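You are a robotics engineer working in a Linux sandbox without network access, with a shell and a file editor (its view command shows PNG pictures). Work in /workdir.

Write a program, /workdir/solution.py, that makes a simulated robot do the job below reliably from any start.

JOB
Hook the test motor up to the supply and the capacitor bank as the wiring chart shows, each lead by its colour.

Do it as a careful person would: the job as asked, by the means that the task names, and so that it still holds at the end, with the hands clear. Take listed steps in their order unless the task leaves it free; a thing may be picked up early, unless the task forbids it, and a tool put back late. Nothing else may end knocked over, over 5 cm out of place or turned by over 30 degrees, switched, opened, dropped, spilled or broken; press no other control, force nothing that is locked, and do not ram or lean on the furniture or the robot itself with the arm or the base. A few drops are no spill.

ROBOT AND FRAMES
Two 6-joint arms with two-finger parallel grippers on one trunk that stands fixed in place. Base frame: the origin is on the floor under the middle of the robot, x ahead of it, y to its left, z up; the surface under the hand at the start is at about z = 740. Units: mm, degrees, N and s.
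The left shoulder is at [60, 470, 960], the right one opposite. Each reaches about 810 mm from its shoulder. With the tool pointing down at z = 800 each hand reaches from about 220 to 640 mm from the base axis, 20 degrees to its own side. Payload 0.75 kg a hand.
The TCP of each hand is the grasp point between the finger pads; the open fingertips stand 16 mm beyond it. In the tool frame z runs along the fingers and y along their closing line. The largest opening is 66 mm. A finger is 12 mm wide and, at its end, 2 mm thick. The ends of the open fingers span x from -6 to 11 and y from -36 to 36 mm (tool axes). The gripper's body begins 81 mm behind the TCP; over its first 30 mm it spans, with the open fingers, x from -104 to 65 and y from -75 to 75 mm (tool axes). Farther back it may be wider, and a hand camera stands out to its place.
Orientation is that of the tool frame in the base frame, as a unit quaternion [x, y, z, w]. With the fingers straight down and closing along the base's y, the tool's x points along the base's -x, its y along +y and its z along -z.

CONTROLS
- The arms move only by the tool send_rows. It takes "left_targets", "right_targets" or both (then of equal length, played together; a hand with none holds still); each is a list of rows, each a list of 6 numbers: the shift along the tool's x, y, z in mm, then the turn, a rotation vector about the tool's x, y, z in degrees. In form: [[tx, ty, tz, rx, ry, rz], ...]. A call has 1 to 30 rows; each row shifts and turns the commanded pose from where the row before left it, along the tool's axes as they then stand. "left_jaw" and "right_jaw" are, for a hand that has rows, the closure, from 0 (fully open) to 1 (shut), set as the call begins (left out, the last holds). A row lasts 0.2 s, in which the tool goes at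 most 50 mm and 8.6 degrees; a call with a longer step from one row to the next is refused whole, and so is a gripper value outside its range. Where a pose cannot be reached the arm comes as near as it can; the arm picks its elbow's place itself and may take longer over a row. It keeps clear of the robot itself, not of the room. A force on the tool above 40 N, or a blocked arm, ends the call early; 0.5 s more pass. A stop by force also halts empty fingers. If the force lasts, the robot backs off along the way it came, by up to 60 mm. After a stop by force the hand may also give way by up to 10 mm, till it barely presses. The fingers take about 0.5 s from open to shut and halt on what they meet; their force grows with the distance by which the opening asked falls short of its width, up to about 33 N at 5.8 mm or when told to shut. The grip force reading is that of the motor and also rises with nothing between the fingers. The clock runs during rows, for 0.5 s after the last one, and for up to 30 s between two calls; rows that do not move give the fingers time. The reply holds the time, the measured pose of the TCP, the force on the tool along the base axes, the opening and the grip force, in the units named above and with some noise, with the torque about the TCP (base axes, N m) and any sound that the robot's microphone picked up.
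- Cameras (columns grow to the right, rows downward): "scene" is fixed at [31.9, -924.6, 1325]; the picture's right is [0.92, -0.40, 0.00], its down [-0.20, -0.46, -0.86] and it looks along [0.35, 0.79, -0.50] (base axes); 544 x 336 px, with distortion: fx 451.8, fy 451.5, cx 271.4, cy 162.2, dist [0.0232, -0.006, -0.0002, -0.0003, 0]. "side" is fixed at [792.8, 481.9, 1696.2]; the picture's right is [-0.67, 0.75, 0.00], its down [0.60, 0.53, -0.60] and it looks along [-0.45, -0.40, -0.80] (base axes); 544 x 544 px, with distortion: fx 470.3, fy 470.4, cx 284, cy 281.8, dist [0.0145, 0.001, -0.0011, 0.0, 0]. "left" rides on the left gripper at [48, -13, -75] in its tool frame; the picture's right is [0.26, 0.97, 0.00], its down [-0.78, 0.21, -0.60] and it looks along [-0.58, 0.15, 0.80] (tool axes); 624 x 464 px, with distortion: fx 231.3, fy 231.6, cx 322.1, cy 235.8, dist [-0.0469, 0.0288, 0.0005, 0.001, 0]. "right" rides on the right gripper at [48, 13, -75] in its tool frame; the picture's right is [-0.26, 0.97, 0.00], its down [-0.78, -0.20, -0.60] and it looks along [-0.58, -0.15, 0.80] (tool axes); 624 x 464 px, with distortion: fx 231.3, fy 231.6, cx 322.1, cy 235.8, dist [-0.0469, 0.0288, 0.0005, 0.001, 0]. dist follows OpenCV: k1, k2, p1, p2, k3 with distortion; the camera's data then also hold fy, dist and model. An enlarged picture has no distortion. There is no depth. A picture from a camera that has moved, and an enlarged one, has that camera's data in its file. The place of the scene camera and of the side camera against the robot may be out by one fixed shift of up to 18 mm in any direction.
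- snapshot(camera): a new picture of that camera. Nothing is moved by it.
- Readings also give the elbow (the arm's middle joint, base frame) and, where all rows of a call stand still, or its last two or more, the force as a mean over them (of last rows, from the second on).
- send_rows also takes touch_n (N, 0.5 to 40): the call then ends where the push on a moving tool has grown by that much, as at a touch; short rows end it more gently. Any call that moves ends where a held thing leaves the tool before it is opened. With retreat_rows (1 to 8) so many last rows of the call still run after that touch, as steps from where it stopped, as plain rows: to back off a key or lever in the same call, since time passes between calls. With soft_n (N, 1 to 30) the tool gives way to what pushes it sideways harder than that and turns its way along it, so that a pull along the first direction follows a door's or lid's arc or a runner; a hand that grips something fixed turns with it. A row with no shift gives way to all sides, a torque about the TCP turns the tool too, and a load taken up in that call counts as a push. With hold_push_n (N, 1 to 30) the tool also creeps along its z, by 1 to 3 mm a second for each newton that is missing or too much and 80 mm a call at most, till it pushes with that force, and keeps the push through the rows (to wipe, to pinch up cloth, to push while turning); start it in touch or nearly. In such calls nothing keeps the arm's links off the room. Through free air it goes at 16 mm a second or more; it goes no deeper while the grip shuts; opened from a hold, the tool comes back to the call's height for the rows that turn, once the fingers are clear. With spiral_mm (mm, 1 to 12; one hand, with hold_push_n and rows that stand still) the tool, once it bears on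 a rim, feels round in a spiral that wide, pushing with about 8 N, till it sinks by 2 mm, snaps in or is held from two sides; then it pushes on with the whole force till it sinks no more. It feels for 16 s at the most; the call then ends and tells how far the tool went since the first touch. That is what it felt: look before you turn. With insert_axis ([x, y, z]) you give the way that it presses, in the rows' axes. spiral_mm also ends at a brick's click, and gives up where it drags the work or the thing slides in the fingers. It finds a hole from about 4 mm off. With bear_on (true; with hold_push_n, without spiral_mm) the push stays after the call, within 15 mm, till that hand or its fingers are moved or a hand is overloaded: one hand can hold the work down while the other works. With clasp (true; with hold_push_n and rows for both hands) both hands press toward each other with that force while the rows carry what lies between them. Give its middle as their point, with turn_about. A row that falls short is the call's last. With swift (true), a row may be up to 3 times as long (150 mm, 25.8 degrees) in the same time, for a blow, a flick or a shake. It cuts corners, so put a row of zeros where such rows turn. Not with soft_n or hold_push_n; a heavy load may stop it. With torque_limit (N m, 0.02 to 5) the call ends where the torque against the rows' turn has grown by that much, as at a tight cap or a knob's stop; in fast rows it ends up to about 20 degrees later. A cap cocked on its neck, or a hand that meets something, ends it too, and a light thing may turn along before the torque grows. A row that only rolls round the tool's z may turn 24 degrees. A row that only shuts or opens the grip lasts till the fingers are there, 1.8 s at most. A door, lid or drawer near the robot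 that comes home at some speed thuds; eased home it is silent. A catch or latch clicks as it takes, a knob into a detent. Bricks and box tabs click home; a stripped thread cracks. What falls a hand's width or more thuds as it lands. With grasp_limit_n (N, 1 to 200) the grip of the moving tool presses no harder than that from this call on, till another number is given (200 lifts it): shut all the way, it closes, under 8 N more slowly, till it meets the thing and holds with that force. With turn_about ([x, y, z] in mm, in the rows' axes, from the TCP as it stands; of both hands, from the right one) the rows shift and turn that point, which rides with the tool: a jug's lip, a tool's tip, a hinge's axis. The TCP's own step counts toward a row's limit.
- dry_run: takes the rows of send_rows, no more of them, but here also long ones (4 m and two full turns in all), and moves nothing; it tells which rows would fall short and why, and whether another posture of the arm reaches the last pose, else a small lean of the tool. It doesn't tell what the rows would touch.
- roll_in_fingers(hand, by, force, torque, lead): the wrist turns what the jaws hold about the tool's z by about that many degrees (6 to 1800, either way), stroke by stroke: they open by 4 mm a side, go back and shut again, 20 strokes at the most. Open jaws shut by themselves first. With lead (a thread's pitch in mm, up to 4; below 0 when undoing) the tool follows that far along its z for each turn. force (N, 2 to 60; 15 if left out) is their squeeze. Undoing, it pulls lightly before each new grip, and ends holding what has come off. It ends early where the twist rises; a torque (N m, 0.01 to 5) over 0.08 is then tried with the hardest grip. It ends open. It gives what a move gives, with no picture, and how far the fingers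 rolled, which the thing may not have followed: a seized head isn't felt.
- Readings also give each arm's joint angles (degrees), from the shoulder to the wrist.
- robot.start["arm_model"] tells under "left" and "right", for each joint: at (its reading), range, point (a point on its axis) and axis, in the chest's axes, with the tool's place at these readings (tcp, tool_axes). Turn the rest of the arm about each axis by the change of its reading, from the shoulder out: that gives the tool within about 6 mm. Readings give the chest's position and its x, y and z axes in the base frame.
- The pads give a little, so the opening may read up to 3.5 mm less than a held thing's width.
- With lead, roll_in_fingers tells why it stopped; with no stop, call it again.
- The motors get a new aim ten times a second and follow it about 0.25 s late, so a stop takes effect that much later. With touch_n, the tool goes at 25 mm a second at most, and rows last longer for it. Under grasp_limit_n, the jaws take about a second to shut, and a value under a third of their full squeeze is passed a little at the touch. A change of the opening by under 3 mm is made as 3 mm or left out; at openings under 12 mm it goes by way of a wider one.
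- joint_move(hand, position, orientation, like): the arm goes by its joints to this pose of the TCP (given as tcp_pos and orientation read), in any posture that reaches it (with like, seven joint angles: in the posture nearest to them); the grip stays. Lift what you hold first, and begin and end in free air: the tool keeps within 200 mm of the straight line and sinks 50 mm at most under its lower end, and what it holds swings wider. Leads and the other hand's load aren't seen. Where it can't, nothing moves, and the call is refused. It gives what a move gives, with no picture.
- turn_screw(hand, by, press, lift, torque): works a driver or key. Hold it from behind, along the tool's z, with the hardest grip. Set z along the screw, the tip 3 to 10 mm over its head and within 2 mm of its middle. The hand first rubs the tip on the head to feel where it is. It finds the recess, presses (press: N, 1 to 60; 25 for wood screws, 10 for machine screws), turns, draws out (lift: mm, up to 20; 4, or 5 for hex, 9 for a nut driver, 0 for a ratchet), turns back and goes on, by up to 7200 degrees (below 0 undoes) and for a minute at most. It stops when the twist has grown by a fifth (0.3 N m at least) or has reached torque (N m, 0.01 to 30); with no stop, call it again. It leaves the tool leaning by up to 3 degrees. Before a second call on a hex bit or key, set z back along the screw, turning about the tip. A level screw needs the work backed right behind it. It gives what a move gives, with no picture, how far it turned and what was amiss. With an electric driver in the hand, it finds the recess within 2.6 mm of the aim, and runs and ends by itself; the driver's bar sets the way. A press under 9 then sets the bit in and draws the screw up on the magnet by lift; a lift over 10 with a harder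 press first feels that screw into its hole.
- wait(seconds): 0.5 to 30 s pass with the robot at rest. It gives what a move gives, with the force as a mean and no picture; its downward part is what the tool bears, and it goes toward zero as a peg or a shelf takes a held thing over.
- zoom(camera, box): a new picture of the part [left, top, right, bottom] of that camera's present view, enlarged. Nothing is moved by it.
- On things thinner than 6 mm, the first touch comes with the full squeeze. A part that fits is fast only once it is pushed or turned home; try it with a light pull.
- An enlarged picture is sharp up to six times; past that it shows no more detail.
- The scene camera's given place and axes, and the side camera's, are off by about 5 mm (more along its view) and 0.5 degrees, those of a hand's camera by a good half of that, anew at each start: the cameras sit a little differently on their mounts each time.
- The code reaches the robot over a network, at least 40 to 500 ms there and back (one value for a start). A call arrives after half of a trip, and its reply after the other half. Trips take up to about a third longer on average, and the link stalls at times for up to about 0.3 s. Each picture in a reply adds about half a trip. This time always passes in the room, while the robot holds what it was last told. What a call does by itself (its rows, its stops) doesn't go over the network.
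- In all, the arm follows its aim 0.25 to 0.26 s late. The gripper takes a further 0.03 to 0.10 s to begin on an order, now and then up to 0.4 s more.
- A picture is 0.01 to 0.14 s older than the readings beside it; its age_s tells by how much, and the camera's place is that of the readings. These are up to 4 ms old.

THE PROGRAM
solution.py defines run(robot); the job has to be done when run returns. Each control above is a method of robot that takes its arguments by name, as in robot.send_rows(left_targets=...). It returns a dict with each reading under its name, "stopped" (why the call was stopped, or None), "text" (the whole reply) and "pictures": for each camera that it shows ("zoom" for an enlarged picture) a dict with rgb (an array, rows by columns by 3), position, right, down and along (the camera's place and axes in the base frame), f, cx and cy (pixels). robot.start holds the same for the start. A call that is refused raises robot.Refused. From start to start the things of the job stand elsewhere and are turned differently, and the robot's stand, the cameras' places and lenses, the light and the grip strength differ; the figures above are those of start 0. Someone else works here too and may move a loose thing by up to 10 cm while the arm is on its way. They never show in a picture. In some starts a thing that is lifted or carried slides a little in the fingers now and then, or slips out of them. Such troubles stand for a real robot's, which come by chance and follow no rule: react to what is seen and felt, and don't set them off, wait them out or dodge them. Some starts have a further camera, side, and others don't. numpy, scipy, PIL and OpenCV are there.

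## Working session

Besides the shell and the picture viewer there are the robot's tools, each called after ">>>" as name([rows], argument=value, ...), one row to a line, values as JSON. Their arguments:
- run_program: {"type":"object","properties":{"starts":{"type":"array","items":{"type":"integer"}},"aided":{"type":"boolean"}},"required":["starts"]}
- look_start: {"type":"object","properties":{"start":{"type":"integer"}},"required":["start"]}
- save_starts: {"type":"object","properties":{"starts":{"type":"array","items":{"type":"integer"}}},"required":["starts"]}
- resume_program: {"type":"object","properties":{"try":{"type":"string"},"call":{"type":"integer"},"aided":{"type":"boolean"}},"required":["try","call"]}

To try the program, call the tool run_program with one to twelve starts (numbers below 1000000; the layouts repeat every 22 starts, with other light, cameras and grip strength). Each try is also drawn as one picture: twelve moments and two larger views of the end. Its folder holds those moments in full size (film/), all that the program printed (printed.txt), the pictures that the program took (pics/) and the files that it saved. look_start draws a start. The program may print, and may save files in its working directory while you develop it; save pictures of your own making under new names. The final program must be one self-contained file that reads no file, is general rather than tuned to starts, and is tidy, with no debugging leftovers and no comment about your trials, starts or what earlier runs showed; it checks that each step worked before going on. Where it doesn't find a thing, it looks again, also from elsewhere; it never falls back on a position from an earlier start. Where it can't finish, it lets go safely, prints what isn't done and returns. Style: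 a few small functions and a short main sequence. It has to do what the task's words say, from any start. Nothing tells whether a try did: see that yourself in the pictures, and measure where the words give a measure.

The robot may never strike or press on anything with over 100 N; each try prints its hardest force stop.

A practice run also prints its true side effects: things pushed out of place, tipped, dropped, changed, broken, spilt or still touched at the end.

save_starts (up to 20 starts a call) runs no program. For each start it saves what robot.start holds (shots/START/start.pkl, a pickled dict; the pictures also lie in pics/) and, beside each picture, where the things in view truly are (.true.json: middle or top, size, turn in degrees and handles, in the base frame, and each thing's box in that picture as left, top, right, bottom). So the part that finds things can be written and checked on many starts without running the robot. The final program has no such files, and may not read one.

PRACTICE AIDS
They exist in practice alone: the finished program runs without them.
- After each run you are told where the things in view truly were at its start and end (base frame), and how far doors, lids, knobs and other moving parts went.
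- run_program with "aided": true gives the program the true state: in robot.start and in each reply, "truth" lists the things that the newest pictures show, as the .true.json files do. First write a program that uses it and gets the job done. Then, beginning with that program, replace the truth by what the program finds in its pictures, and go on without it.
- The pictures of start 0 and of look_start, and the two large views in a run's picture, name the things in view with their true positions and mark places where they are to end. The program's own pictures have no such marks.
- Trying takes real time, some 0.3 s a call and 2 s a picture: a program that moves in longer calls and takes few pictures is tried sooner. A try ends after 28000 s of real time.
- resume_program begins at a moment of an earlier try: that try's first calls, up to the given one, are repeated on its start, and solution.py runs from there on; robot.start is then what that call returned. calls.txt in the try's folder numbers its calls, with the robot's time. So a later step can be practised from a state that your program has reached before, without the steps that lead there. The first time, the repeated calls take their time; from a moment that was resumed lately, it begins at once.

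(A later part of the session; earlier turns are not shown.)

```bash
cd /workdir; cat src/c_find.py src/d_panel.py
```

```text
def ramp(value, low, high):
    return np.clip((value - low) / (high - low), 0, 1)


def colour_map(view, colour, table):
    """How much each pixel looks like a lead of this colour, judged against the bench top's tint."""
    red, blue = view.tones[..., 0] - table[0], view.tones[..., 1] - table[1]
    bench = (np.abs(red) < 0.06) & (np.abs(blue) < 0.1)
    bright = view.tones[..., 2] - np.median(view.tones[..., 2][bench] if bench.mean() > 0.03 else view.tones[..., 2])
    grey = ramp(blue, 0.08, 0.2) * ramp(blue, 0.6, 0.45) * ramp(np.abs(red + 0.08), 0.25, 0.15)
    return np.float32({
        "red": ramp(red, 0.2, 0.4),
        "blue": ramp(blue, 0.45, 0.65) * ramp(red, -0.12, -0.22) * ramp(bright, -1.1, -0.8),
        "green": ramp(red, -0.22, -0.4) * ramp(blue, 0.5, 0.35),
        "yellow": ramp(blue, -0.12, -0.3) * ramp(red, 0.35, 0.25),
        "white": grey * ramp(bright, -0.25, -0.05),
        "black": ramp(blue, 0.02, 0.15) * ramp(blue, 0.6, 0.45) * ramp(np.abs(red), 0.35, 0.25) * ramp(bright, -0.25, -0.45),
    }[colour]) * (1 - view.hidden)


def top_view(view, image, low, high, z, scale, outside=0):
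    """The image as seen from straight above on the plane at z, and that plane's points."""
    x, y = np.meshgrid(np.arange(low[0], high[0], 1 / scale), np.arange(low[1], high[1], 1 / scale), indexing="ij")
    points = np.stack([x, y, np.full_like(x, z)], -1)
    return sample(image, view.project(points), outside), points


def lying(position, heading):
    """The pose of a plug that lies flat, its pin toward the heading and its x up."""
    return shift(position) @ turn("z", heading) @ turn("y", 90) @ turn("z", 180)


PLUG_SPOTS = [(block((-9, -4.5, 0, 4.5, 9), (-4, 0, 4), (0,)), 1.0), (block((-16, -19, -22), (0,), (0,)), 0.4),
              (block((-8, 0, 8), (-12, 12), (0,)), -0.5), (block((19, 23), (-5, 5), (0,)), -0.4),
              (block((-21,), (-8, 8), (0,)), -0.2), (block((20, 24, 34), (0,), (0,)), -0.3)]


def spot_plugs(flat, points):
    """Poses of plug-shaped patches in a view from above, with their scores."""
    thick = cv2.blur(flat, (9, 9))
    labels, count = ndimage.label(thick > 0.62)
    flat, found = cv2.GaussianBlur(flat, (0, 0), 1), []
    headings = np.arange(0, 360, 6)
    turns = np.array([turn("z", heading)[:2, :2] for heading in headings])
    for k, box in enumerate(ndimage.find_objects(labels), 1):
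        cells = np.argwhere(labels[box] == k) + (box[0].start, box[1].start)
        if not 12 < len(cells) < 2500:
            continue
        cells = cells[np.all(cells % 2 == 0, axis=1)]
        if not len(cells):
            continue
        score = 0
        for spots, weight in PLUG_SPOTS:
            at = cells[:, None, None] + spots[:, :2] @ turns.transpose(0, 2, 1)
            score = score + weight * ndimage.map_coordinates(flat, np.moveaxis(at, -1, 0), order=1).mean(-1)
        while score.max() > 0.6:
            i, j = np.unravel_index(score.argmax(), score.shape)
            found.append((score[i, j], lying(points[tuple(cells[i])], headings[j])))
            local = (cells - cells[i]) @ turns[j]
            score[(np.abs(local[:, 0]) < 26) & (np.abs(local[:, 1]) < 12)] = 0
    return found


def spot_lying(views, colour, middle, reach, floors):
    """Plugs of a colour that seem to lie on one of the floors near a point, as (score, pose), the best first."""
    spots = []
    raised = 5.5 if colour == "white" else 0.0  # of a white plug only the upper face shows well
    for floor in floors:
        tops = [top_view(view, view.likeness(colour), middle[:2] - reach, middle[:2] + reach, floor + 6.5 + raised, 1)
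                for view in views]
        spots += spot_plugs(np.mean([flat for flat, _ in tops], axis=0), tops[0][1])
    return sorted([(score, shift(-raised * UP) @ pose) for score, pose in spots if score > 0.8], key=lambda s: -s[0])


def filled_with(view, colour, pose):
    """How much of a plug's body at this pose has a colour."""
    body = view.cover([place(pose, 0.8 * BODY)]) * (1 - view.hidden)
    return (view.likeness(colour) * body).sum() / (body.sum() + 1)


def measure_lying(views, colour, score, guess, spread=(4, 3, 3, 6, 12, 10)):
    """The pose of a plug that was spotted, if its outline and its colour bear that out."""
    pose, shares = fit_shape(views, PLUG, guess, spread, plug_edge(colour), (3, 1.8, 1, 0.6))
    own, dark = (np.mean([filled_with(view, name, pose) for view in views]) for name in (colour, "black"))
    log('    lying', colour, [v.n for v in views], pose[:3, 3], azimuth(pose[:, 2]), 'tilt', np.degrees(np.arcsin(pose[2, 2])), 'score', score, shares, own, dark)
    if score + shares @ (0.6, 0.15, 0.25) > 1.55 and own > max(0.35, dark - 0.01):
        return pose


# The panel's frame lies in the motor's middle rear socket, with the base frame's axes.
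BOXES = {"supply": (165, 8, "115 V,230 V,N,AUX,TEMP,EARTH"), "motor": (0, 0, "U1,U2,Z1,TH,PE,Z2"),
         "capacitor": (-165, 8, "COM,12 uF,16 uF,20 uF,25 uF,30 uF")}
SOCKETS = {label: np.array([-40.0 * (k // 3), y + 42 * (1 - k % 3), z])
           for y, z, labels in BOXES.values() for k, label in enumerate(labels.split(","))}
SOCKET_RINGS = [ring(7.1, 0, 24) + at for at in SOCKETS.values()]
BOX_HEIGHT = 48.0
PANEL_Z = TABLE_Z + BOX_HEIGHT


def search_panel(view, guess, spread, rounds=7, count=2000):
    """The pose near the guess at which the most sockets fall on dark rings in white."""
    bright = np.exp(view.tones[..., 2]) * (1 - view.hidden)
    white = np.percentile(bright, 98)
    centres = np.array(list(SOCKETS.values()))
    inner = ring(4.8, 0, 6)
    outer = np.array([(11, 0, 0), (8, 8, 0), (8, -8, 0), (0, 11, 0), (0, -11, 0), (0, 20, 0), (0, -20, 0)])
    pivot = 0.3 * view.camera[:3, 3] + 0.7 * view.hand[:3, 3]
    spots = place(guess, (centres[:, None] + np.vstack([inner, outer])).reshape(-1, 3)) - pivot
    spread = np.array(spread, float)
    x = RANDOM.normal(size=(4 * count, 6))
    for k in range(rounds):
        turns = Rotation.from_rotvec(x[:, 3:] * spread[3:], degrees=True).as_matrix()
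        pixels = view.project(spots @ turns.transpose(0, 2, 1) + (x[:, :3] * spread[:3] + pivot)[:, None])
        shade = sample(bright, pixels).reshape(len(x), len(centres), -1)
        ground = np.sort(shade[..., len(inner):], axis=-1)[..., 1:4].mean(-1) + 1
        rings = ramp(1 - shade[..., :len(inner)].mean(-1) / ground, 0.1, 0.7) * ramp(ground / white, 0.2, 0.6)
        score = rings.sum(1) - 0.03 * (x ** 2).sum(1)
        best = np.argsort(-score)[:max(count // 20 >> k, 10)]
        top = x[best[0]]
        x = x[RANDOM.choice(best, count)] + RANDOM.normal(size=(count, 6)) * 0.5 * 0.6 ** k * RANDOM.random((count, 1))
        x[0] = top
    return shift(pivot) @ twist(top * spread) @ shift(-pivot) @ guess


def spot_panel(view):
    """A rough pose of the panel, from the row of three white tops."""
    bright = np.exp(view.tones[..., 2])
    white = np.float32(ramp(bright / np.percentile(bright, 98), 0.7, 0.85) * ramp(view.tones[..., 1] - view.tint[1], 0.05, 0.15))
    flat, points = top_view(view, white, (150, -500), (800, 500), PANEL_Z + 5, 0.25)
    best = (-np.inf, None)
    for yaw in range(-20, 21, 5):
        x, y, _ = np.moveaxis(place(turn("z", -yaw), block(range(-160, 161, 4), range(-300, 301, 4), (0,))), -1, 0)
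        edge = np.maximum(np.abs(x + 16) - 52, np.abs(np.abs(np.abs(y) - 82.5) - 82.5) - 69)
        pattern = np.where(edge < 0, 1, -1.0 * (edge < 25)).reshape(81, -1)
        score = cv2.filter2D(flat, -1, pattern, borderType=cv2.BORDER_CONSTANT)
        at = points.reshape(-1, 3)[score.argmax()]
        best = max(best, (score.max(), shift(at[0], at[1], PANEL_Z) @ turn("z", yaw)), key=lambda item: item[0])
    return best[1]
```

```bash
cd /workdir; cat src/e_arm.py src/f_bench.py
```

```text
# How far each joint comes to rest from its command (degrees), and its stiffness (N m per radian).
SAG = np.array([0.0, 1.0, 0.4, 0.0, 0.2, 0.0])
SLACK = np.array([0.08, 0.55, 0.27, 0.0, 0.1, 0.0])
STIFFNESS = np.array([60.0, 230.0, 250.0, 70.0, 135.0, 30.0])


class Arm:
    """One arm with its camera. Joint angles are as read; poses are true ones, once the arm is calibrated."""

    def __init__(self, robot, name):
        self.robot, self.name, self.side = robot, name, 1 if name == "left" else -1
        model = robot.start["arm_model"][name]
        shoulder, elbow, wrist = (np.array(model["point"][k]) for k in (1, 3, 5))
        self.shoulder = shoulder + np.round(robot.start["chest position"])
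        self.upper, self.fore, self.reach = norm(elbow - shoulder), norm(wrist - elbow), norm(model["tcp"] - wrist)
        self.crook = np.degrees(np.arccos((elbow - shoulder)[2] / self.upper)) * np.sign(
            (elbow - shoulder)[:2] @ (wrist - shoulder)[:2]) - model["at"][1]
        self.low, self.high = np.delete(np.array(model["range"]), 2, 0).T
        self.errors, self.tint, self.heard, self.shut = np.zeros(12), None, "", False
        self.read(robot.start)
        self.command = self.joints - SAG
        self.lens = robot.start["pictures"][name]
        self.given_mount = inv(self.read_pose) @ camera_pose(self.lens)

    def read(self, reply):
        name = self.name
        self.read_pose = frame(Rotation.from_quat(reply[name + "_orientation"]).as_matrix(), reply[name + "_tcp_pos"])
        self.joints = self.sharpen(np.delete(np.array(reply[name + "_joint angles"], float), 2), self.read_pose)
        self.gap = reply[name + "_finger_gap"]
        self.force = np.array(reply.get(name + "_mean force", reply[name + "_wrist_force"]))
        self.heard += "".join(line for line in reply["text"].splitlines() if line.startswith("heard"))
        self.reply = reply

    @property
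    def pose(self):
        return self.forward(self.joints)

    @property
    def mount(self):
        return self.given_mount @ twist(self.errors[6:])

    def chain(self, q):
        s = -self.side
        base = shift(self.shoulder) @ turn("z", s * q[0])
        elbow = base @ turn("y", q[1] + self.crook) @ shift(0, 0, self.upper) @ turn("y", q[2] - self.crook)
        wrist = elbow @ shift(0, 0, self.fore) @ turn("z", s * q[3]) @ turn("y", q[4]) @ turn("z", s * q[5])
        return wrist @ shift(0, 0, self.reach)

    def forward(self, q):
        return self.chain(q + self.errors[:6])

    def jacobian(self, q, point=np.eye(4)):
        """How a frame that rides on the tool shifts and turns along its own axes, per degree of each joint."""
        back = inv(self.chain(q) @ point)
        return np.array([untwist(back @ self.chain(q + 0.01 * e) @ point) for e in np.eye(6)]).T / 0.01

    def sharpen(self, q, pose):
        """Rounded joint angles, refined by the pose that was read with them."""
        slope = self.jacobian(q)
        return q + np.linalg.solve(slope.T @ slope + np.eye(6), slope.T @ untwist(inv(self.chain(q)) @ pose))

    def postures(self, pose, margin=4):
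        """The sets of joint angles that reach a pose, with the wrist bent one way or the other."""
        x, y, z = pose[:3, 3] - pose[:3, 2] * self.reach - self.shoulder
        far, s = norm((x, y, z)), -self.side
        if not 150 < far < self.upper + self.fore - margin:
            return []
        waist, slope = azimuth((x, y)), np.degrees(np.arctan2(np.hypot(x, y), z))
        lift = np.degrees(np.arccos((self.upper ** 2 + far ** 2 - self.fore ** 2) / (2 * self.upper * far)))
        drop = np.degrees(np.arccos((self.fore ** 2 + far ** 2 - self.upper ** 2) / (2 * self.fore * far)))
        m = (turn("z", waist) @ turn("y", slope + drop))[:3, :3].T @ pose[:3, :3]
        roll, bend, spin = np.degrees([np.arctan2(m[1, 2], m[0, 2]), np.arccos(np.clip(m[2, 2], -1, 1)),
                                       np.arctan2(m[2, 1], -m[2, 0])])
        arm = [s * waist, slope - lift - self.crook, lift + drop + self.crook]
        both = [wrap(np.r_[arm, s * roll + flip, bend * sign, s * spin + flip] - self.errors[:6])
                for flip, sign in ((0, 1), (180, -1))]
        return [q for q in both if np.minimum(q - self.low, self.high - q).min() > margin and abs(q[4]) > 1.5 * margin]

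    def toward(self, pose, q=None, point=np.eye(4), weights=(1, 1, 1, 3, 3, 3)):
        """The joint angles near q that bring a frame riding on the tool as close as they can to a pose."""
        q = self.joints if q is None else q
        weights, effort = np.array(weights, float), np.diag([0.1, 0.1, 0.1, 0.3, 0.3, 0.3]) ** 2
        for _ in range(6):
            slope = self.jacobian(q + self.errors[:6], point) * weights[:, None]
            miss = untwist(inv(self.forward(q) @ point) @ pose) * weights
            step = np.linalg.solve(slope.T @ slope + effort, slope.T @ miss)
            q = np.clip(q + step / max(np.abs(step).max() / 15, 1), self.low + 1, self.high - 1)
            if np.abs(step).max() < 0.05:
                break
        return q

    def displaced(self, q, vector):
        """These joint angles with the tool moved by a vector and the wrist's joints as they are."""
        goal, q = self.forward(q)[:3, 3] + vector, q.copy()
        for _ in range(6):
            pose = self.forward(q)
            slope = pose[:3, :3] @ self.jacobian(q + self.errors[:6])[:3, :3]
            q[:3] += np.linalg.solve(slope.T @ slope + 0.05 * np.eye(3), slope.T @ (goal - pose[:3, 3])).clip(-15, 15)
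            q[2] = max(q[2], self.crook + 10)
        return q

    def send(self, rows, jaw=None, **options):
        if jaw is not None:
            options[self.name + "_jaw"] = jaw
        self.read(self.robot.send_rows(**{self.name + "_targets": np.array(rows, float).tolist()}, **options))
        self.check()

    def check(self):
        if self.reply["stopped"]:
            self.command = self.joints - SAG
            raise Setback(self.reply["stopped"])

    def drive(self, commands, speed):
        """Takes the command through these joint angles in rows."""
        rows = []
        for end in commands:
            line = np.linspace(self.command, end, 9)
            steps = np.array([untwist(inv(self.chain(a)) @ self.chain(b)) for a, b in zip(line, line[1:])])
            pace = max(norm(steps[:, :3], axis=1).max() / speed * 5, norm(steps[:, 3:], axis=1).max() / 8,
                       np.abs(line[1] - line[0]).max() / 12)
            poses = [self.chain(q) for q in np.linspace(self.command, end, int(8 * pace) + 2)]
            rows += [untwist(inv(a) @ b) for a, b in zip(poses, poses[1:])]
            self.command = end
        for part in np.array_split(rows, (len(rows) + 27) // 28):
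            self.send(np.vstack([part, np.zeros((2, 6))]))

    def move(self, *path, speed=200):
        """Goes through these joint angles, commanding each joint past the last by what will hold it back."""
        before = path[-2] if len(path) > 1 else self.joints
        way = path[-1] - before
        last = np.where((np.abs(way) < 0.04) & (len(path) == 1), self.command, path[-1] - SAG + np.sign(way) * SLACK)
        self.drive([q - SAG for q in path[:-1]] + [last], speed)
        self.note_lag(before)

    def note_lag(self, before):
        """Brings the remembered command in line with where the free arm has come to rest."""
        way, lag = self.joints - before, self.joints - self.command - SAG
        self.command = self.joints - SAG - np.where(np.abs(way) > 0.1, -np.sign(way) * SLACK, lag.clip(-SLACK, SLACK))

    def swing(self, q):
        """Goes to these joint angles by the joints, which can also turn the wrist over."""
        pose, before = self.chain(q - SAG), self.joints
        try:
            self.read(self.robot.joint_move(hand=self.name, position=pose[:3, 3].tolist(), like=np.insert(q, 2, 0).tolist(),
                                            orientation=Rotation.from_matrix(pose[:3, :3]).as_quat().tolist()))
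        except self.robot.Refused:
            self.move(q)
        self.check()
        self.command = q - SAG
        self.note_lag(before)

    def settle(self, pose, point=np.eye(4), within=1.0, speed=80, tries=4):
        """Brings a frame that rides on the tool to a nearby pose; gives the distance that is left."""
        for _ in range(tries):
            self.move(self.toward(pose, point=point), speed=speed)
            miss = norm((self.pose @ point - pose)[:3, 3])
            if miss < within:
                break
        return miss

    def bear(self, force, aim, point=np.eye(4)):
        """One step toward pushing with a force at a frame that rides on the tool, which is kept turned like the aim."""
        pose, slope = self.pose @ point, self.jacobian(self.joints + self.errors[:6], point)
        torque = np.degrees(slope[:3].T @ pose[:3, :3].T @ (force + self.force)) / 1000
        tilt = untwist(inv(pose) @ aim) * (0, 0, 0, 0.8, 0.8, 0.8)
        upright = np.linalg.solve(slope.T @ slope + 0.03 * np.eye(6), slope.T @ tilt)
        self.drive([self.command + np.degrees(torque / STIFFNESS) + upright], speed=30)

    def grip(self, gap):
        self.shut = gap == 0
        self.send(np.zeros((3, 6)), jaw=float(np.clip(1 - gap / 66, 0, 1)))

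    def look(self, point=None, width=None):
        """A picture from the hand's camera; with a point, enlarged to so many mm around it."""
        if point is None:
            picture = self.robot.snapshot(camera=self.name)["pictures"][self.name]
        else:
            whole = View(self.lens, self.pose @ self.mount)
            half = whole.size * np.clip(width * whole.pixels_per_mm(point) / whole.size[1], 1 / 6, 1) / 2
            middle = np.clip(whole.project(point), half, whole.size - half)
            box = np.r_[middle - half, middle + half].round().astype(int).tolist()
            picture = self.robot.zoom(camera=self.name, box=box)["pictures"]["zoom"]
        self.joints = self.sharpen(self.joints, camera_pose(picture) @ inv(self.given_mount))
        return View(picture, self.pose @ self.mount, self.pose, self.gap, self.tint)


def hand_pose(heading, lean):
    """The hand pointing down and leaning toward a heading, with its camera on that side."""
    return turn("z", heading) @ turn("y", 180 - lean) @ turn("z", 180)


def hand_points(gap):
    """Points on the outside of the hand, in the tool frame."""
    levels = ((16.5, -5.5, 1.5), (-2, -9, 9), (-20, -13, 17), (-33, -15, 30), (-50, -22, 33), (-70, -22, 33))
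    finger = np.vstack([block((6, back), (gap / 2, gap / 2 + thick), (z,)) for z, back, thick in levels])
    return np.vstack([finger, finger * (1, -1, 1), block((40, 52, 64), (-26, 0, 26), (-64, -80, -100)),
                      block((-25, 25), range(-75, 76, 15), (-78, -111)),
                      *(block((x,), (-24, 0, 24), (z,)) for x, z in ((-55, -84), (-80, -86), (-104, -92), (-115, -117), (-78, -136))),
                      block((-32, 32), (-32, 32), (-140, -170, -200, -230))])


class Bench:
    """What is known of the bench: where the panel stands, and which sockets hold a plug."""

    def __init__(self, arms):
        self.arms, self.panel, self.sightings, self.filled = arms, None, [], {}
        self.chart_front = {1: 205.0, -1: 205.0}

    @property
    def table(self):
        return self.panel[2, 3] - BOX_HEIGHT

    def solids(self, cords=0):
        """The lower and upper corners of all that stands on the bench, in the panel's frame."""
        floor = -BOX_HEIGHT
        solids = [((-67, y - 69, floor), (35, y + 69, z)) for y, z, _ in BOXES.values()]
        solids += [((75, -65, floor), (202, 65, -43)), ((35, -55, floor), (100, 0, -25)), ((88, -48, floor), (186, 48, 100))]
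        for side, front in self.chart_front.items():
            y = sorted((0, 265 * side))
            solids += [((front + 0.5 * max(top - 90, 0), y[0], floor), (600, y[1], top)) for top in (90, 170, 250, 330)]
        solids += [(SOCKETS[name] - (8 + cords, 8 + cords, 0), SOCKETS[name] + (8 + cords, 8 + cords, 38 + cords))
                   for name in self.filled]
        return np.array(solids, float)

    def distance(self, points, cords=0):
        """How far each point is from the things on the bench and from the robot's own platform."""
        solids, local = self.solids(cords), place(inv(self.panel), points)[..., None, :]
        outside = np.maximum(solids[:, 0] - local, local - solids[:, 1])
        things = (norm(outside.clip(0), axis=-1) + outside.max(-1).clip(None, 0)).min(-1)
        return np.minimum(things, np.maximum(points[..., 0] - 172, points[..., 2] - 832))

    def floor(self, point):
        """The height of what a thing at this place would lie on."""
        at = place(inv(self.panel), point)[:2]
        tops = [high[2] for low, high in self.solids()[:6] if np.all(low[:2] < at) and np.all(at < high[:2])]
        return self.panel[2, 3] + max(tops, default=-BOX_HEIGHT)

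    def within(self, point):
        x, y, _ = place(inv(self.panel), point)
        return -230 < x < 300 and abs(y) < 680

    def room(self, pose, gap, cords=0):
        """The room that is left round a hand at this pose; the fingertips may reach the table."""
        local = hand_points(gap)
        points = place(pose, local) + 10 * UP * (local[:, 2:] > 0)
        above = np.where(local[:, 2] > -30, np.inf, points[:, 2] - self.table)
        return (np.minimum(self.distance(points, cords), above) - 0.04 * norm(local, axis=1)).min()

    def path_room(self, arm, path, gap, cords=0):
        poses = [arm.forward(q) for a, b in zip(path, path[1:])
                 for q in np.linspace(a, b, int(np.abs((b - a) * (3, 3, 3, 1, 1, 1)).max() / 8) + 2)[1:]]
        return min(min(self.room(pose, gap, cords), pose[2, 3] - self.table) for pose in poses)

    def sight_panel(self, arm, view, doubt):
        """Finds the panel in a picture, near where it is expected, and keeps what the picture tells."""
        guess = search_panel(view, self.panel, np.array([3, 3, 3, 1, 1, 1]) * doubt)
        fits = [fit_shape([view], SOCKET_RINGS, guess @ shift(x, y, 0), np.array([4, 4, 4, 1.5, 1.5, 1.5]) * doubt,
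                          dark_edge, (3.5, 2.5, 1.5, 0.7)) for x, y in product((0, -40, 40), (0, -42, 42))]
        (_, rival), (pose, shares) = sorted(fits, key=lambda fit: (fit[1] > 0.7).sum())[-2:]
        centres = np.array(list(SOCKETS.values()))[shares > 0.7]
        log('  sight', arm.name, view.n, len(centres), (rival > 0.7).sum())
        if len(centres) < max(8, (rival > 0.7).sum() + 2):
            return
        rays = place(inv(view.camera) @ pose, centres)
        self.sightings.append((arm.name, arm.joints, centres, rays / norm(rays, axis=1)[:, None]))
        if self.calibrate() > 0.6:
            log('  dropped')
            self.sightings.pop()
            self.calibrate()

    def calibrate(self):
        """Finds the joints' offsets, the cameras' seats and the panel's place that agree with all sightings."""
        spread = np.r_[np.tile([1.2, 0.5, 0.7, 3, 2.5, 3, 2.5, 2.5, 2.5, 0.3, 0.3, 0.3], 2), 50, 50, 2, 5]
        prior = np.r_[np.zeros(24), self.panel[:2, 3], PANEL_Z, 0]

        def misses(x):
            self.arms["left"].errors, self.arms["right"].errors = x[:12], x[12:24]
            self.panel = shift(x[24:27]) @ turn("z", x[27])
            cameras = [self.arms[name].forward(q) @ self.arms[name].mount for name, q, _, _ in self.sightings]
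            seen = [place(inv(camera) @ self.panel, s[2]) for camera, s in zip(cameras, self.sightings)]
            return np.concatenate([(x - prior) / spread] + [(at / norm(at, axis=1)[:, None] - s[3]).ravel() / 0.004
                                                            for at, s in zip(seen, self.sightings)])

        start = np.r_[self.arms["left"].errors, self.arms["right"].errors, self.panel[:3, 3], azimuth(self.panel[:, 0])]
        best = least_squares(misses, start, x_scale=spread, loss="soft_l1", f_scale=2, ftol=1e-4, max_nfev=30).x
        return np.sqrt(np.mean(misses(best) ** 2))


def viewpoints(bench, arm, target, distance, turns):
    """Clear postures from which the camera has the target in the open part of its picture, the nearest first."""
    found = []
    for heading, lean in turns:
        pose = hand_pose(heading, lean)
        pose[:3, 3] = target - place(pose, arm.mount[:3, 3] + distance * np.array([-0.31, 0.06 * arm.side, 0.95]))
        if pose[2, 3] > bench.table + 60 and bench.room(pose, 66, cords=40) > 25:
            found += arm.postures(pose, margin=8)
    return sorted(found, key=lambda q: np.abs(q - arm.joints).sum())


def home(arm):
    return max(arm.postures(shift(280, 540 * arm.side, 1040) @ hand_pose(180, 0)), key=lambda q: q[4])


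def with_turnover(path):
    """The path with a short step of its own wherever the wrist bends over to the other side."""
    steps = path[:1]
    for a, b in zip(path, path[1:]):
        if a[4] * b[4] < 0:
            straight, bend = a + (b - a) * a[4] / (a[4] - b[4]), np.eye(6)[4] * 12 * np.sign(a[4])
            steps += [straight + bend, straight - bend]
        steps.append(b)
    return steps


def travel(bench, arm, goal):
    """Takes the empty hand to a posture, over whatever is in the way."""
    start = arm.joints
    up, down = (arm.displaced(q, UP * max(bench.table + 220 - arm.forward(q)[2, 3], 0)) for q in (start, goal))
    enough = min(25, *(bench.room(arm.forward(q), arm.gap, cords=30) - 1 for q in (start, goal)))
    raised = [np.r_[q[0], home(arm)[1:3], q[3:]] for q in (up, down)]
    paths = [with_turnover([start, *via, goal]) for via in ([up, down], [up, *raised, down])]
    path = max(paths, key=lambda path: min(bench.path_room(arm, path, arm.gap, cords=30), enough))
    for _, leg in groupby(path, key=lambda q: q[4] > 0):
        first, *rest = leg
        if first is not start:
            arm.swing(first)
        if rest:
            arm.move(*rest, speed=240)


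def get_bearings(bench):
    """Finds the panel, and calibrates both arms on it from a round of viewpoints."""
    for arm in bench.arms.values():
        arm.swing(home(arm))
        view = arm.look()
        ground = top_view(view, view.tones, (280, 560 * arm.side - 260), (420, 560 * arm.side + 260), TABLE_Z, 0.2)[0]
        arm.tint = np.median(ground.reshape(-1, 3), axis=0)
    for arm in bench.arms.values():
        if bench.panel is None:
            arm.swing(max(arm.postures(shift(330, 110 * arm.side, 1040) @ hand_pose(180, 5)), key=lambda q: q[4]))
            bench.panel = spot_panel(arm.look())
        for heading, lean, distance in CALIBRATION_VIEWS:
            target = place(bench.panel, (-20, 80 * arm.side, 0))
            turns = [((heading + change) * arm.side, lean) for change in (0, -20, 20)]
            for q in viewpoints(bench, arm, target, distance, turns)[:1]:
                travel(bench, arm, q)
                seen = sum(name == arm.name for name, *_ in bench.sightings)
                bench.sight_panel(arm, arm.look(), doubt=3 if seen < 3 else 1)
        travel(bench, arm, home(arm))


CALIBRATION_VIEWS = [(-160, 10, 270), (-160, -15, 220), (-100, 20, 230), (-60, 45, 260), (-20, 20, 200),
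                     (20, 40, 240), (70, 10, 220), (140, -10, 260)]
```

```bash
cd /workdir; cat src/g_plan.py src/h_search.py
```

```text
OPENING = 28
# Lean of the hand toward the cord, turn about the vertical, lean to the side and turn about the fingers' length.
PLUGGING_GRIPS = [(lean, *skew, 0) for lean in (35, 28, 20) for skew in ((0, 0), (8, 0), (-8, 0), (0, 12), (0, -12))]
MOVING_GRIPS = list(product((35, 20, 0, -20, -35), (0,), (0, 15, -15, 28, -28), (0, 180)))


def hand_on_plug(lean, yaw=0, roll=0, back=0):
    """The hand's pose in the frame of a lying plug, with the fingertips just down on what the plug lies on."""
    pose = (shift(0, 0, -3) @ turn("x", yaw) @ turn("z", roll) @ turn("y", lean - 90) @ turn("z", back)
            @ shift(0, 0, -11.5))
    tips = place(pose, block((-5.5, 5.5), (-OPENING / 2, OPENING / 2), (16.5,)))
    return shift(-6.5 - tips[:, 0].min(), 0, 0) @ pose


def squared(grip):
    """The grip as it is once the fingers have squared the plug."""
    return grip[0], 0, 0, grip[3]


def levelled(plug):
    """A plug's pose without its roll, and without a slope that is too slight to matter."""
    slope = np.degrees(np.arcsin(plug[2, 2]))
    return lying(plug[:3, 3], azimuth(plug[:, 2])) @ turn("y", slope if abs(slope) > 12 else 0)


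def seated(bench, socket, yaw=0.0):
    """A plug's pose in a socket; at no yaw the face that lay up is toward the robot."""
    return bench.panel @ shift(SOCKETS[socket]) @ turn("z", yaw) @ turn("y", 180) @ shift(0, 0, -14)


def ease(bench, arm, q, gap):
    """How comfortable a posture is: 0 at best, and less the nearer it is to a thing or to a limit of the arm."""
    room = bench.room(arm.forward(q), gap)
    limits = min((q - arm.low).min(), (arm.high - q).min(), abs(q[4]) - 3, q[2] - arm.crook - 12)
    return -np.inf if room < 0 else min(room - 12, 0) + min(limits - 15, 0)


def plugging_postures(bench, arm, socket, held):
    """Ways to put the held plug into a socket, as (ease, posture, yaw)."""
    found = []
    for yaw in range(-60, 61, 10):
        for q in arm.postures(seated(bench, socket, yaw) @ inv(held)):
            if any(above[4] * q[4] > 0 for above in arm.postures(shift(25 * UP) @ arm.forward(q))):
                found.append((ease(bench, arm, q, 24) - abs(yaw) / 8, q, yaw))
    return [way for way in found if way[0] > -np.inf]


def grasping_postures(bench, arm, plug, grips):
    """Ways to take a lying plug, as (ease, posture, grip)."""
    found = [(ease(bench, arm, q, OPENING) - (abs(grip[1]) + abs(grip[2])) / 2, q, grip)
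             for grip in grips for q in arm.postures(plug @ hand_on_plug(*grip))]
    return [way for way in found if way[0] > -np.inf]


def best_like(ways, q):
    """The best of the ways that have the wrist bent to the same side as a posture, if there is one."""
    return max((way for way in ways if way[1][4] * q[4] > 0), key=lambda way: way[0], default=None)


def trailing(arm, held, start, goal, other_end):
    """From -1 to 1: how well the cord keeps to the side of its other end while the wrist turns."""
    halfway = arm.forward((start + goal) / 2)
    across = np.cross(UP, halfway[:3, 2]) / max(norm(halfway[:2, 2]), 0.1)
    return -np.tanh((other_end - arm.forward(goal)[:3, 3]) @ across / 40) * (halfway @ held)[:3, 2] @ across


class Planner:
    """Finds ways to get a plug into one socket, directly or by first laying it down somewhere better."""

    def __init__(self, bench, socket, other_socket):
        self.bench, self.socket = bench, socket
        self.anchor = seated(bench, other_socket)[:3, 3] if other_socket in bench.filled else None
        self.goals = {(arm, lean): plugging_postures(bench, arm, socket, inv(hand_on_plug(lean)))
                      for arm in bench.arms.values() for lean in {grip[0] for grip in PLUGGING_GRIPS}}

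    def direct(self, plug, grips=PLUGGING_GRIPS):
        plans, other_end = [], plug[:3, 3] if self.anchor is None else self.anchor
        for arm in self.bench.arms.values():
            for taking, q, grip in grasping_postures(self.bench, arm, plug, grips):
                way = best_like(self.goals[arm, grip[0]], q)
                if way:
                    cord = trailing(arm, inv(hand_on_plug(grip[0])), q, way[1], other_end)
                    score = taking + way[0] + (grip[0] - 35) / 3 + 8 * (cord - 1)
                    plans.append(SimpleNamespace(score=score, arm=arm, plug=plug, grip=grip, posture=q, direct=True))
        return plans

    def places(self, plug):
        """Good places to lay down a plug that came from this pose, as (score, pose)."""
        found, anchor = [], place(plug, (0, 0, -170)) if self.anchor is None else self.anchor
        for x, y, heading in product((-165, -125, -60, 10, 80, 150), range(-440, 441, 55), range(0, 360, 30)):
            pose = self.bench.panel @ lying((x, y, 6.5 - BOX_HEIGHT), heading)
            cord = (pose[:3, 3] - anchor)[:2]
            along = cord @ pose[:2, 2] / norm(cord)
            if 130 < norm(cord) < 340 and along > 0 and norm((pose - plug)[:3, 3]) > 40 and \
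                    self.bench.distance(place(pose, block((0,), (0,), (30, 0, -40, -70)))).min() > 35:
                score = max((plan.score for plan in self.direct(pose, [(35, 0, 0, 0), (28, 0, 0, 0)])), default=-70)
                found.append((score + 25 * (along - 1) - abs(norm(cord) - 270) / 20, pose))
        return sorted(found, key=lambda item: -item[0])[:40]

    def laying_postures(self, arm, grip, places):
        """Ways to lay down a plug that is held with this grip, as (score, posture, the plug's pose)."""
        return [(score + putting, q, pose) for score, pose in places
                for putting, q, _ in grasping_postures(self.bench, arm, pose, [squared(grip)])]

    def by_moving(self, plug):
        plans, places, layings = [], self.places(plug), {}
        for arm in self.bench.arms.values():
            for taking, q, grip in grasping_postures(self.bench, arm, plug, MOVING_GRIPS):
                if (arm, squared(grip)) not in layings:
                    layings[arm, squared(grip)] = self.laying_postures(arm, grip, places)
                way = best_like(layings[arm, squared(grip)], q)
                if way:
                    score = taking + way[0] - 20 - np.abs(way[1] - q).max() / 30
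                    plans.append(SimpleNamespace(score=score, arm=arm, plug=plug, grip=grip, posture=q, direct=False))
        return plans

    def choose(self, plugs, whim):
        """The plan to follow. Of two plugs the awkward one goes first; whim varies the choice after a setback."""
        options = [self.direct(plug) for plug in plugs]
        options = [plans for plans in options if max((plan.score for plan in plans), default=-np.inf) > -32]
        plans = min(options, key=lambda plans: max(plan.score for plan in plans)) if options else []
        if whim or not plans:
            plans = [plan for plug in plugs for plan in self.direct(plug) + self.by_moving(plug)]
        return max(plans, key=lambda plan: plan.score + whim * RANDOM.normal(), default=None)


def carrying_path(bench, arm, goal):
    """Postures that take a held plug up, across while the wrist turns, and down to a goal."""
    start = arm.joints
    a, b = arm.forward(start)[:3, 3], arm.forward(goal)[:3, 3]
    paths = []
    for height in (130, 160, 190, 220):
        path = []
        for share in np.linspace(0, 1, 7):
            q = start + share * (goal - start)
            path.append(arm.displaced(q, np.r_[(a + share * (b - a))[:2], bench.table + height] - arm.forward(q)[:3, 3]))
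        paths.append(path)
    return max(paths, key=lambda path: min(bench.path_room(arm, path, 12, cords=20), 10)) + [goal]


SURVEYS = [(110, 330), (110, -330), (60, 500), (60, -500), (-130, 200), (-130, -200), (130, 170), (130, -170),
           (-130, 0), (-130, 420), (-130, -420), (0, 130), (0, -130)]


def use_arm(bench, arm):
    """Sends the other arm out of the way."""
    for other in bench.arms.values():
        if other is not arm and np.abs(other.joints - home(other)).max() > 5:
            travel(bench, other, home(other))


def look_at(bench, target):
    """Takes the nearer hand to where it sees a point from above, and gives that arm, if either can."""
    for arm in sorted(bench.arms.values(), key=lambda arm: -arm.side * target[1]):
        for q in viewpoints(bench, arm, target, 310, product(range(0, 360, 30), (18, 35)))[:1]:
            use_arm(bench, arm)
            travel(bench, arm, q)
            return arm


def step_aside(bench, arm, point):
    """Swings the hand about 100 mm round the shoulder, toward a point if there is room."""
    step = np.eye(6)[0] * np.degrees(100 / norm((arm.pose[:3, 3] - arm.shoulder)[:2]))
    arm.move(max((arm.joints + step, arm.joints - step), key=lambda q: min(
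        bench.path_room(arm, [arm.joints, q], arm.gap, cords=40), 20) - norm((arm.forward(q) @ arm.mount)[:3, 3] - point) / 50))


def loose_view(bench, arm, *close_up):
    """A picture without the plugs that are in their sockets."""
    view = arm.look(*close_up)
    view.hide(PLUG, [seated(bench, *item) for item in bench.filled.items()])
    return view


def survey(bench, arm, colour, target, known):
    """The further plugs of a colour that show from where the hand is, measured from two sides."""
    def new(point):
        return bench.within(point) and all(norm(place(plug, (0, 0, -8)) - point) > 22 for plug in known + plugs)

    plugs, sightings, floors = [], [], bench.table + np.arange(0, 73, 8)
    view = loose_view(bench, arm)
    spots = [pose[:3, 3] for _, pose in spot_lying([view], colour, target, 280, floors[:1]) if new(pose[:3, 3])]
    for spot in spots[:6]:
        view = loose_view(bench, arm, spot, 110)
        if spot_lying([view], colour, spot, 45, floors[:1]):
            sightings.append((spot, view))
    if sightings:
        step_aside(bench, arm, sightings[0][0])
    for spot, first in sightings:
        raised = spot + (first.camera[:3, 3] - spot) * 0.08
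        views = [first, loose_view(bench, arm, raised, 130)]
        for score, guess in spot_lying(views, colour, raised, 65, floors)[:6]:
            if new(guess[:3, 3]) and (plug := measure_lying(views, colour, score, guess)) is not None:
                if bench.floor(plug[:3, 3]) < plug[2, 3] + 4:
                    plugs.append(plug)
    return plugs


def find_plugs(bench, colour, count, near):
    """Looks round the bench for loose plugs of a colour, beginning at a point."""
    targets = [place(bench.panel, (x, y, -BOX_HEIGHT)) for x, y in SURVEYS]
    targets = [near] + sorted(targets[:2], key=lambda target: norm(target - near)) + targets[2:]
    plugs, more = [], 2
    while targets and len(plugs) < count and more:
        if plugs or len(targets) < len(SURVEYS) - 1:
            targets.sort(key=lambda target: norm(target - (plugs[0][:3, 3] if plugs else near)))
        more -= bool(plugs)
        target = targets.pop(0)
        arm = look_at(bench, target)
        if arm is not None:
            plugs += survey(bench, arm, colour, target, plugs)
    for plug in plugs:
        x, y, _ = place(inv(bench.panel), plug[:3, 3])
        if abs(y) < 230:
            bench.chart_front[np.sign(y)] = max(bench.chart_front[np.sign(y)], x + 45)
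    log(' plugs', [(place(inv(bench.panel), p[:3, 3]).round(), round(azimuth(p[:, 2])), round(np.degrees(np.arcsin(p[2, 2])))) for p in plugs])
    return [levelled(plug) for plug in plugs]
```

```bash
cd /workdir; cat src/i_act.py src/j_main.py exp/hook.py
```

```text
def touch_down(arm, pose):
    """Lowers the hand to a pose, and on till the fingertips rest lightly on what is under them."""
    for depth in (3, 6):
        goal = arm.toward(shift(-depth * UP) @ pose)
        arm.drive([goal - SAG + np.sign(goal - arm.joints) * SLACK], speed=30)
        if arm.pose[2, 3] > pose[2, 3] - depth + 1.5:
            break
    log('  down', untwist(inv(pose) @ arm.pose), (arm.pose - pose)[2, 3], arm.force)
    arm.drive([arm.joints - SAG + np.sign(goal - arm.joints) * SLACK], speed=30)


def measure_held(arm, colour, held):
    """Where the plug is between the fingers, given about where it should be."""
    if not 10 < arm.gap < 14:
        raise Setback(f"the fingers are {arm.gap} mm apart")
    view = arm.look(place(arm.pose @ held, (0, 0, 4)), 64)
    if colour != "black":
        view.hidden[:] = 0
    guess = view.hand @ held
    fits = [fit_shape([view], PLUG, guess, (2.5, 1.5, 4, 1.5, 7, 1.5), plug_edge(colour), (3, 1.5, 0.8, 0.5),
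                      guess @ shift(x, 0, z)) for x, z in product((0, -4, 4), (0, -5, 5))]
    pose, shares = max(fits, key=lambda fit: fit[1] @ (1, 0.4, 0.5))
    change = untwist(inv(guess) @ pose)
    log('  held', view.n, change, shares, arm.gap)
    if shares @ (1, 0.4, 0.5) < 0.7:
        raise Setback("the plug does not show between the fingers")
    return held @ twist(change)


def let_go(arm):
    """Opens the fingers a little and draws them back along their length."""
    arm.grip(25)
    arm.move(*(arm.toward(arm.pose @ shift(0, 0, -way)) for way in (20, 40, 60)), speed=80)


def pick(bench, colour, plan):
    """Takes a lying plug and lifts it; gives its pose in the tool frame."""
    arm, plug, grip = plan.arm, plan.plug, hand_on_plug(*plan.grip)
    use_arm(bench, arm)
    arm.grip(OPENING)
    travel(bench, arm, arm.toward(shift(45 * UP) @ plug @ grip, plan.posture))
    for width, height in ((90, 14), (64, 6)):
        views = [loose_view(bench, arm, plug[:3, 3], width)]
        spots = spot_lying(views, colour, plug[:3, 3], 40, [plug[2, 3] - 6.5])
        spots = [s for s in spots if norm((s[1] - plug)[:3, 3]) < 12 and s[1][:3, 2] @ plug[:3, 2] > 0.7]
        score, middle = (spots[0][0], spots[0][1][:3, 3]) if spots else (0.7, plug[:3, 3])
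        seen = measure_lying(views, colour, score, frame(plug[:3, :3], middle), (1.5, 3, 3, 6, 4, 8))
        log('  hover', views[0].n, None if seen is None else untwist(inv(plan.plug) @ seen))
        if seen is None:
            raise Setback("the plug is not where it was")
        plug = levelled(seen)
        arm.settle(shift(height * UP) @ plug @ grip, within=height / 4)
    touch_down(arm, plug @ grip)
    arm.grip(0)
    arm.move(arm.displaced(arm.joints, 45 * UP), speed=80)
    return measure_held(arm, colour, inv(hand_on_plug(*squared(plan.grip)))) if plan.direct else None


def lay_down(planner, plan):
    """Lays the held plug where it can be taken well, and gives that place."""
    arm = plan.arm
    ways = planner.laying_postures(arm, plan.grip, planner.places(plan.plug))
    way = best_like([(score - np.abs(q - arm.joints).max() / 30, q, pose) for score, q, pose in ways], arm.joints)
    _, q, plug = way or (0, plan.posture, plan.plug)
    log('  lay', place(inv(planner.bench.panel), plug[:3, 3]), azimuth(plug[:, 2]), q, way and way[0])
    hand = arm.forward(q)
    arm.move(*carrying_path(planner.bench, arm, arm.displaced(q, 45 * UP)), speed=150)
    arm.settle(shift(7 * UP) @ hand, within=2)
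    touch_down(arm, shift(2 * UP) @ hand)
    let_go(arm)
    return plug[:3, 3]


def aim_at(bench, arm, colour, socket, yaw, held):
    """Brings the pin close over its socket; gives the plug's poses in the tool and when home, as last seen."""
    goal = seated(bench, socket, yaw)
    for height in (22, 7):
        arm.settle(goal @ shift(0, 0, 14 - height), held @ shift(0, 0, 28), within=height / 6)
        change = untwist(inv(held) @ measure_held(arm, colour, held))
        held = held @ twist(change * (1 if np.abs(change / (3, 2, 2, 5, 9, 5)).max() > 1 else 0.5))
        view = loose_view(bench, arm)
        view.hide(PLUG, [view.hand @ held])
        panel, shares = fit_shape([view], SOCKET_RINGS, bench.panel, (2, 2, 2, 0.7, 0.7, 0.7), dark_edge, (2.5, 1.5, 0.7))
        goal = panel @ inv(bench.panel) @ seated(bench, socket, yaw)
        log('  aim', view.n, (goal - seated(bench, socket, yaw))[:3, 3], untwist(inv(bench.panel) @ panel)[3:], (shares > 0.6).sum(), shares[list(SOCKETS).index(socket)])
    return held, goal


def depth_in(arm, held, goal):
    """How far the pin is in its socket: 14 mm when the plug is home."""
    return 14 + (inv(goal) @ arm.pose @ held)[2, 3]


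def enter(arm, held, goal):
    """Pecks at the socket till the pin goes into its mouth; tells whether it did."""
    tip = held @ shift(0, 0, 28)
    for offset in (0, 1.8, -1.8, 3.6, -3.6):
        mouth = goal @ shift(offset, 0, 14)
        arm.settle(mouth @ shift(0, 0, -3), tip, within=0.8, speed=30, tries=3)
        log('  over', offset, untwist(inv(goal @ shift(0, 0, 14)) @ arm.pose @ tip), arm.force)
        for depth in (0.5, 4, 6.5):
            arm.move(arm.toward(mouth @ shift(0, 0, depth), point=tip), speed=30)
            log('  enter', depth, untwist(inv(goal @ shift(0, 0, 14)) @ arm.pose @ tip), arm.force)
            if depth_in(arm, held, goal) > 3.2:
                return True
    return False


def press_home(arm, held, goal):
    """Pushes the plug straight down, harder and harder, till it snaps in; then takes the load off."""
    arm.heard, point, aim = "", held @ shift(0, 0, 22), arm.pose @ held
    for force in (10, 17, 23, 27, 30, 32, 34, 35, 36, 36.5, 37):
        arm.bear(-force * UP, aim, point)
        log('  press', force, untwist(inv(goal @ shift(0,0,14)) @ arm.pose @ held @ shift(0,0,28)), arm.force, arm.heard)
        if "snap" in arm.heard or (force > 20 and depth_in(arm, held, goal) < 4.5):
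            break
    for force in (12, 3, 0):
        arm.bear(-force * UP, aim, point)
    log('  unload', untwist(inv(goal @ shift(0,0,14)) @ arm.pose @ held @ shift(0,0,28)), arm.force)
    return "snap" in arm.heard


def plug_in(bench, arm, colour, socket, held):
    """Carries the held plug to a socket and seats it; tells whether it did."""
    ways = plugging_postures(bench, arm, socket, held)
    way = best_like([(score - np.abs(q - arm.joints).max() / 50, q, yaw) for score, q, yaw in ways], arm.joints)
    if way is None:
        log('  no way')
        return False
    _, q, yaw = way
    log('  carry', arm.joints, q, yaw)
    arm.move(*carrying_path(bench, arm, arm.displaced(q, 55 * UP)), speed=150)
    for _ in range(2):
        held, goal = aim_at(bench, arm, colour, socket, yaw, held)
        if enter(arm, held, goal) and press_home(arm, held, goal):
            bench.filled[socket] = yaw
            let_go(arm)
            return True
    arm.settle(goal @ shift(0, 0, -20), held @ shift(0, 0, 28), within=5)
    return False


CHART = {"red": ("230 V", "U1"), "blue": ("N", "U2"), "white": ("TEMP", "TH"), "black": ("COM", "Z1"),
         "green": ("EARTH", "PE"), "yellow": ("20 uF", "Z2")}


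def recover(bench, planner, plan):
    """After a setback: puts down what the hand still holds, and raises both hands."""
    for arm in bench.arms.values():
        try:
            arm.move(arm.displaced(arm.joints, 30 * UP), speed=80)
            if plan is not None and arm is plan.arm and arm.shut and arm.gap > 2:
                lay_down(planner, plan)
        except Setback as setback:
            log(' setback in recovery', setback)
        arm.grip(OPENING)


def connect(bench, colour, sockets, near):
    """Gets both plugs of a lead into their sockets, the nearer socket first; gives the place where it last lay."""
    setbacks = 0
    for _ in range(12):
        open_sockets, planner, plan = [socket for socket in sockets if socket not in bench.filled], None, None
        if not open_sockets:
            break
        checkpoint(colour + ' ' + str(open_sockets))
        try:
            plugs = find_plugs(bench, colour, len(open_sockets), near)
            if not plugs:
                raise Setback("no plug in sight")
            socket, other = sorted(sockets, key=lambda s: (s in bench.filled, norm((seated(bench, s) - plugs[0])[:3, 3])))
            planner = Planner(bench, socket, other)
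            plan = planner.choose(plugs, whim=4 * max(setbacks - 1, 0))
            if plan is None:
                raise Setback("the plug is out of reach")
            log(' plan', socket, plan.score, plan.arm.name, plan.grip, plan.posture, plan.direct)
            near = max(plugs, key=lambda plug: plug is not plan.plug)[:3, 3]
            held = pick(bench, colour, plan)
            if plan.direct and plug_in(bench, plan.arm, colour, socket, held):
                log(' seated', socket)
                setbacks = 0
            else:
                near = lay_down(planner, plan)
            overview(socket)
        except Setback as setback:
            log(' setback', setback)
            overview('setback')
            setbacks += 1
            recover(bench, planner, plan)
            if setbacks >= GIVE_UP:
                break
    return near


GIVE_UP = 3


def run(robot):
    bench = Bench({name: Arm(robot, name) for name in ("left", "right")})
    get_bearings(bench)
    log(untwist(bench.panel), *[a.errors for a in bench.arms.values()])
    near = place(bench.panel, (110, 330, -BOX_HEIGHT))
    for colour, sockets in CHART.items():
        near = connect(bench, colour, sockets, near)
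    for arm in bench.arms.values():
        travel(bench, arm, home(arm))
    overview('end')
    for colour, sockets in CHART.items():
        for socket in sockets:
            if socket not in bench.filled:
                print(f"Not done: the {colour} lead is not plugged into {socket}.")

# ---- dev hooks
import pickle,sys,os,time
np.set_printoptions(precision=1,suppress=True,linewidth=200)
_log=open('log.txt','w',buffering=1); _views=[]; _state={'calls':0,'bench':None,'robot':None}
def log(*a): print(*[round(float(x),2) if isinstance(x,(float,np.floating)) else x for x in a],file=_log)
_look=Arm.look
def _look2(self,*a,**k):
    v=_look(self,*a,**k); os.makedirs('views',exist_ok=True); v.n=len(_views); b=_state['bench']; f=sys._getframe(1)
    pic=dict(v.picture); pic['rgb']=cv2.imencode('.png',pic['rgb'])[1]
    pickle.dump(dict(pic=pic,camera=v.camera,hand=v.hand,gap=v.gap,tint=v.tint,arm=self.name,q=self.joints,cmd=self.command,mount=self.mount,clock=self.reply['clock'],args=a,
        panel=b and b.panel,filled=b and dict(b.filled),caller=f.f_code.co_name,loc={k:x for k,x in f.f_locals.items() if isinstance(x,(str,np.ndarray,int,float))}),open('views/%03d.pkl'%v.n,'wb')); _views.append(1)
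    return v
Arm.look=_look2
class _Count:
    def __init__(s,r): s.r=r; s.start=r.start; s.Refused=r.Refused
    def __getattr__(s,n):
        f=getattr(s.r,n)
        def g(**k):
            _state['calls']+=1; r=f(**k)
            if r.get('stopped'): log('  !! stopped',n,r['stopped'],sys._getframe(3).f_code.co_name)
            for l in r.get('text','').splitlines():
                if not l.startswith(('left','right','chest','clock','scene','side','zoom')) and l.strip() and n not in('snapshot','zoom'): log('  ..',l[:200])
            return r
        return g
_ainit=Arm.__init__
def _ainit2(self,robot,name):
    if _state['robot'] is None: _state['robot']=_Count(robot)
    _ainit(self,_state['robot'],name)
Arm.__init__=_ainit2
_binit=Bench.__init__
def _binit2(self,*a): _binit(self,*a); _state['bench']=self
Bench.__init__=_binit2
def checkpoint(tag):
    b=_state['bench']; r=_state['robot'].wait(seconds=0.5); log('CHECKPOINT',tag,'call',_state['calls'],'clock',r['clock'],'view',len(_views))
    pickle.dump((_state['calls'],{k:v for k,v in b.__dict__.items() if k!='arms'},{n:{k:v for k,v in a.__dict__.items() if k!='robot'} for n,a in b.arms.items()}),open('cp_%d.pkl'%_state['calls'],'wb'))
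def restore(robot,path):
    _state['calls'],B,A=pickle.load(open(path,'rb')); _state['robot']=_Count(robot); arms={}
    for n,d in A.items(): a=arms[n]=Arm.__new__(Arm); a.__dict__.update(d); a.robot=_state['robot']
    b=Bench(arms); b.__dict__.update(B); return b
def overview(tag=''):
    r=_state['robot']; b=_state['bench']; cam='side' if 'side' in r.start.get('pictures',{}) else 'scene'
    p=r.start['pictures'].get(cam)
    if p is None: return
    v=View(p); c=v.project(place(b.panel,(0,0,0))); h=v.pixels_per_mm(b.panel[:3,3])*330
    im=r.zoom(camera=cam,box=[int(max(c[0]-h,0)),int(max(c[1]-h*.85,0)),int(min(c[0]+h,v.size[0])),int(min(c[1]+h*.75,v.size[1]))])['pictures']['zoom']['rgb']
    os.makedirs('over',exist_ok=True); cv2.imwrite('over/%04d_%s.jpg'%(_state['calls'],tag.replace(' ','')),im[...,::-1])
```

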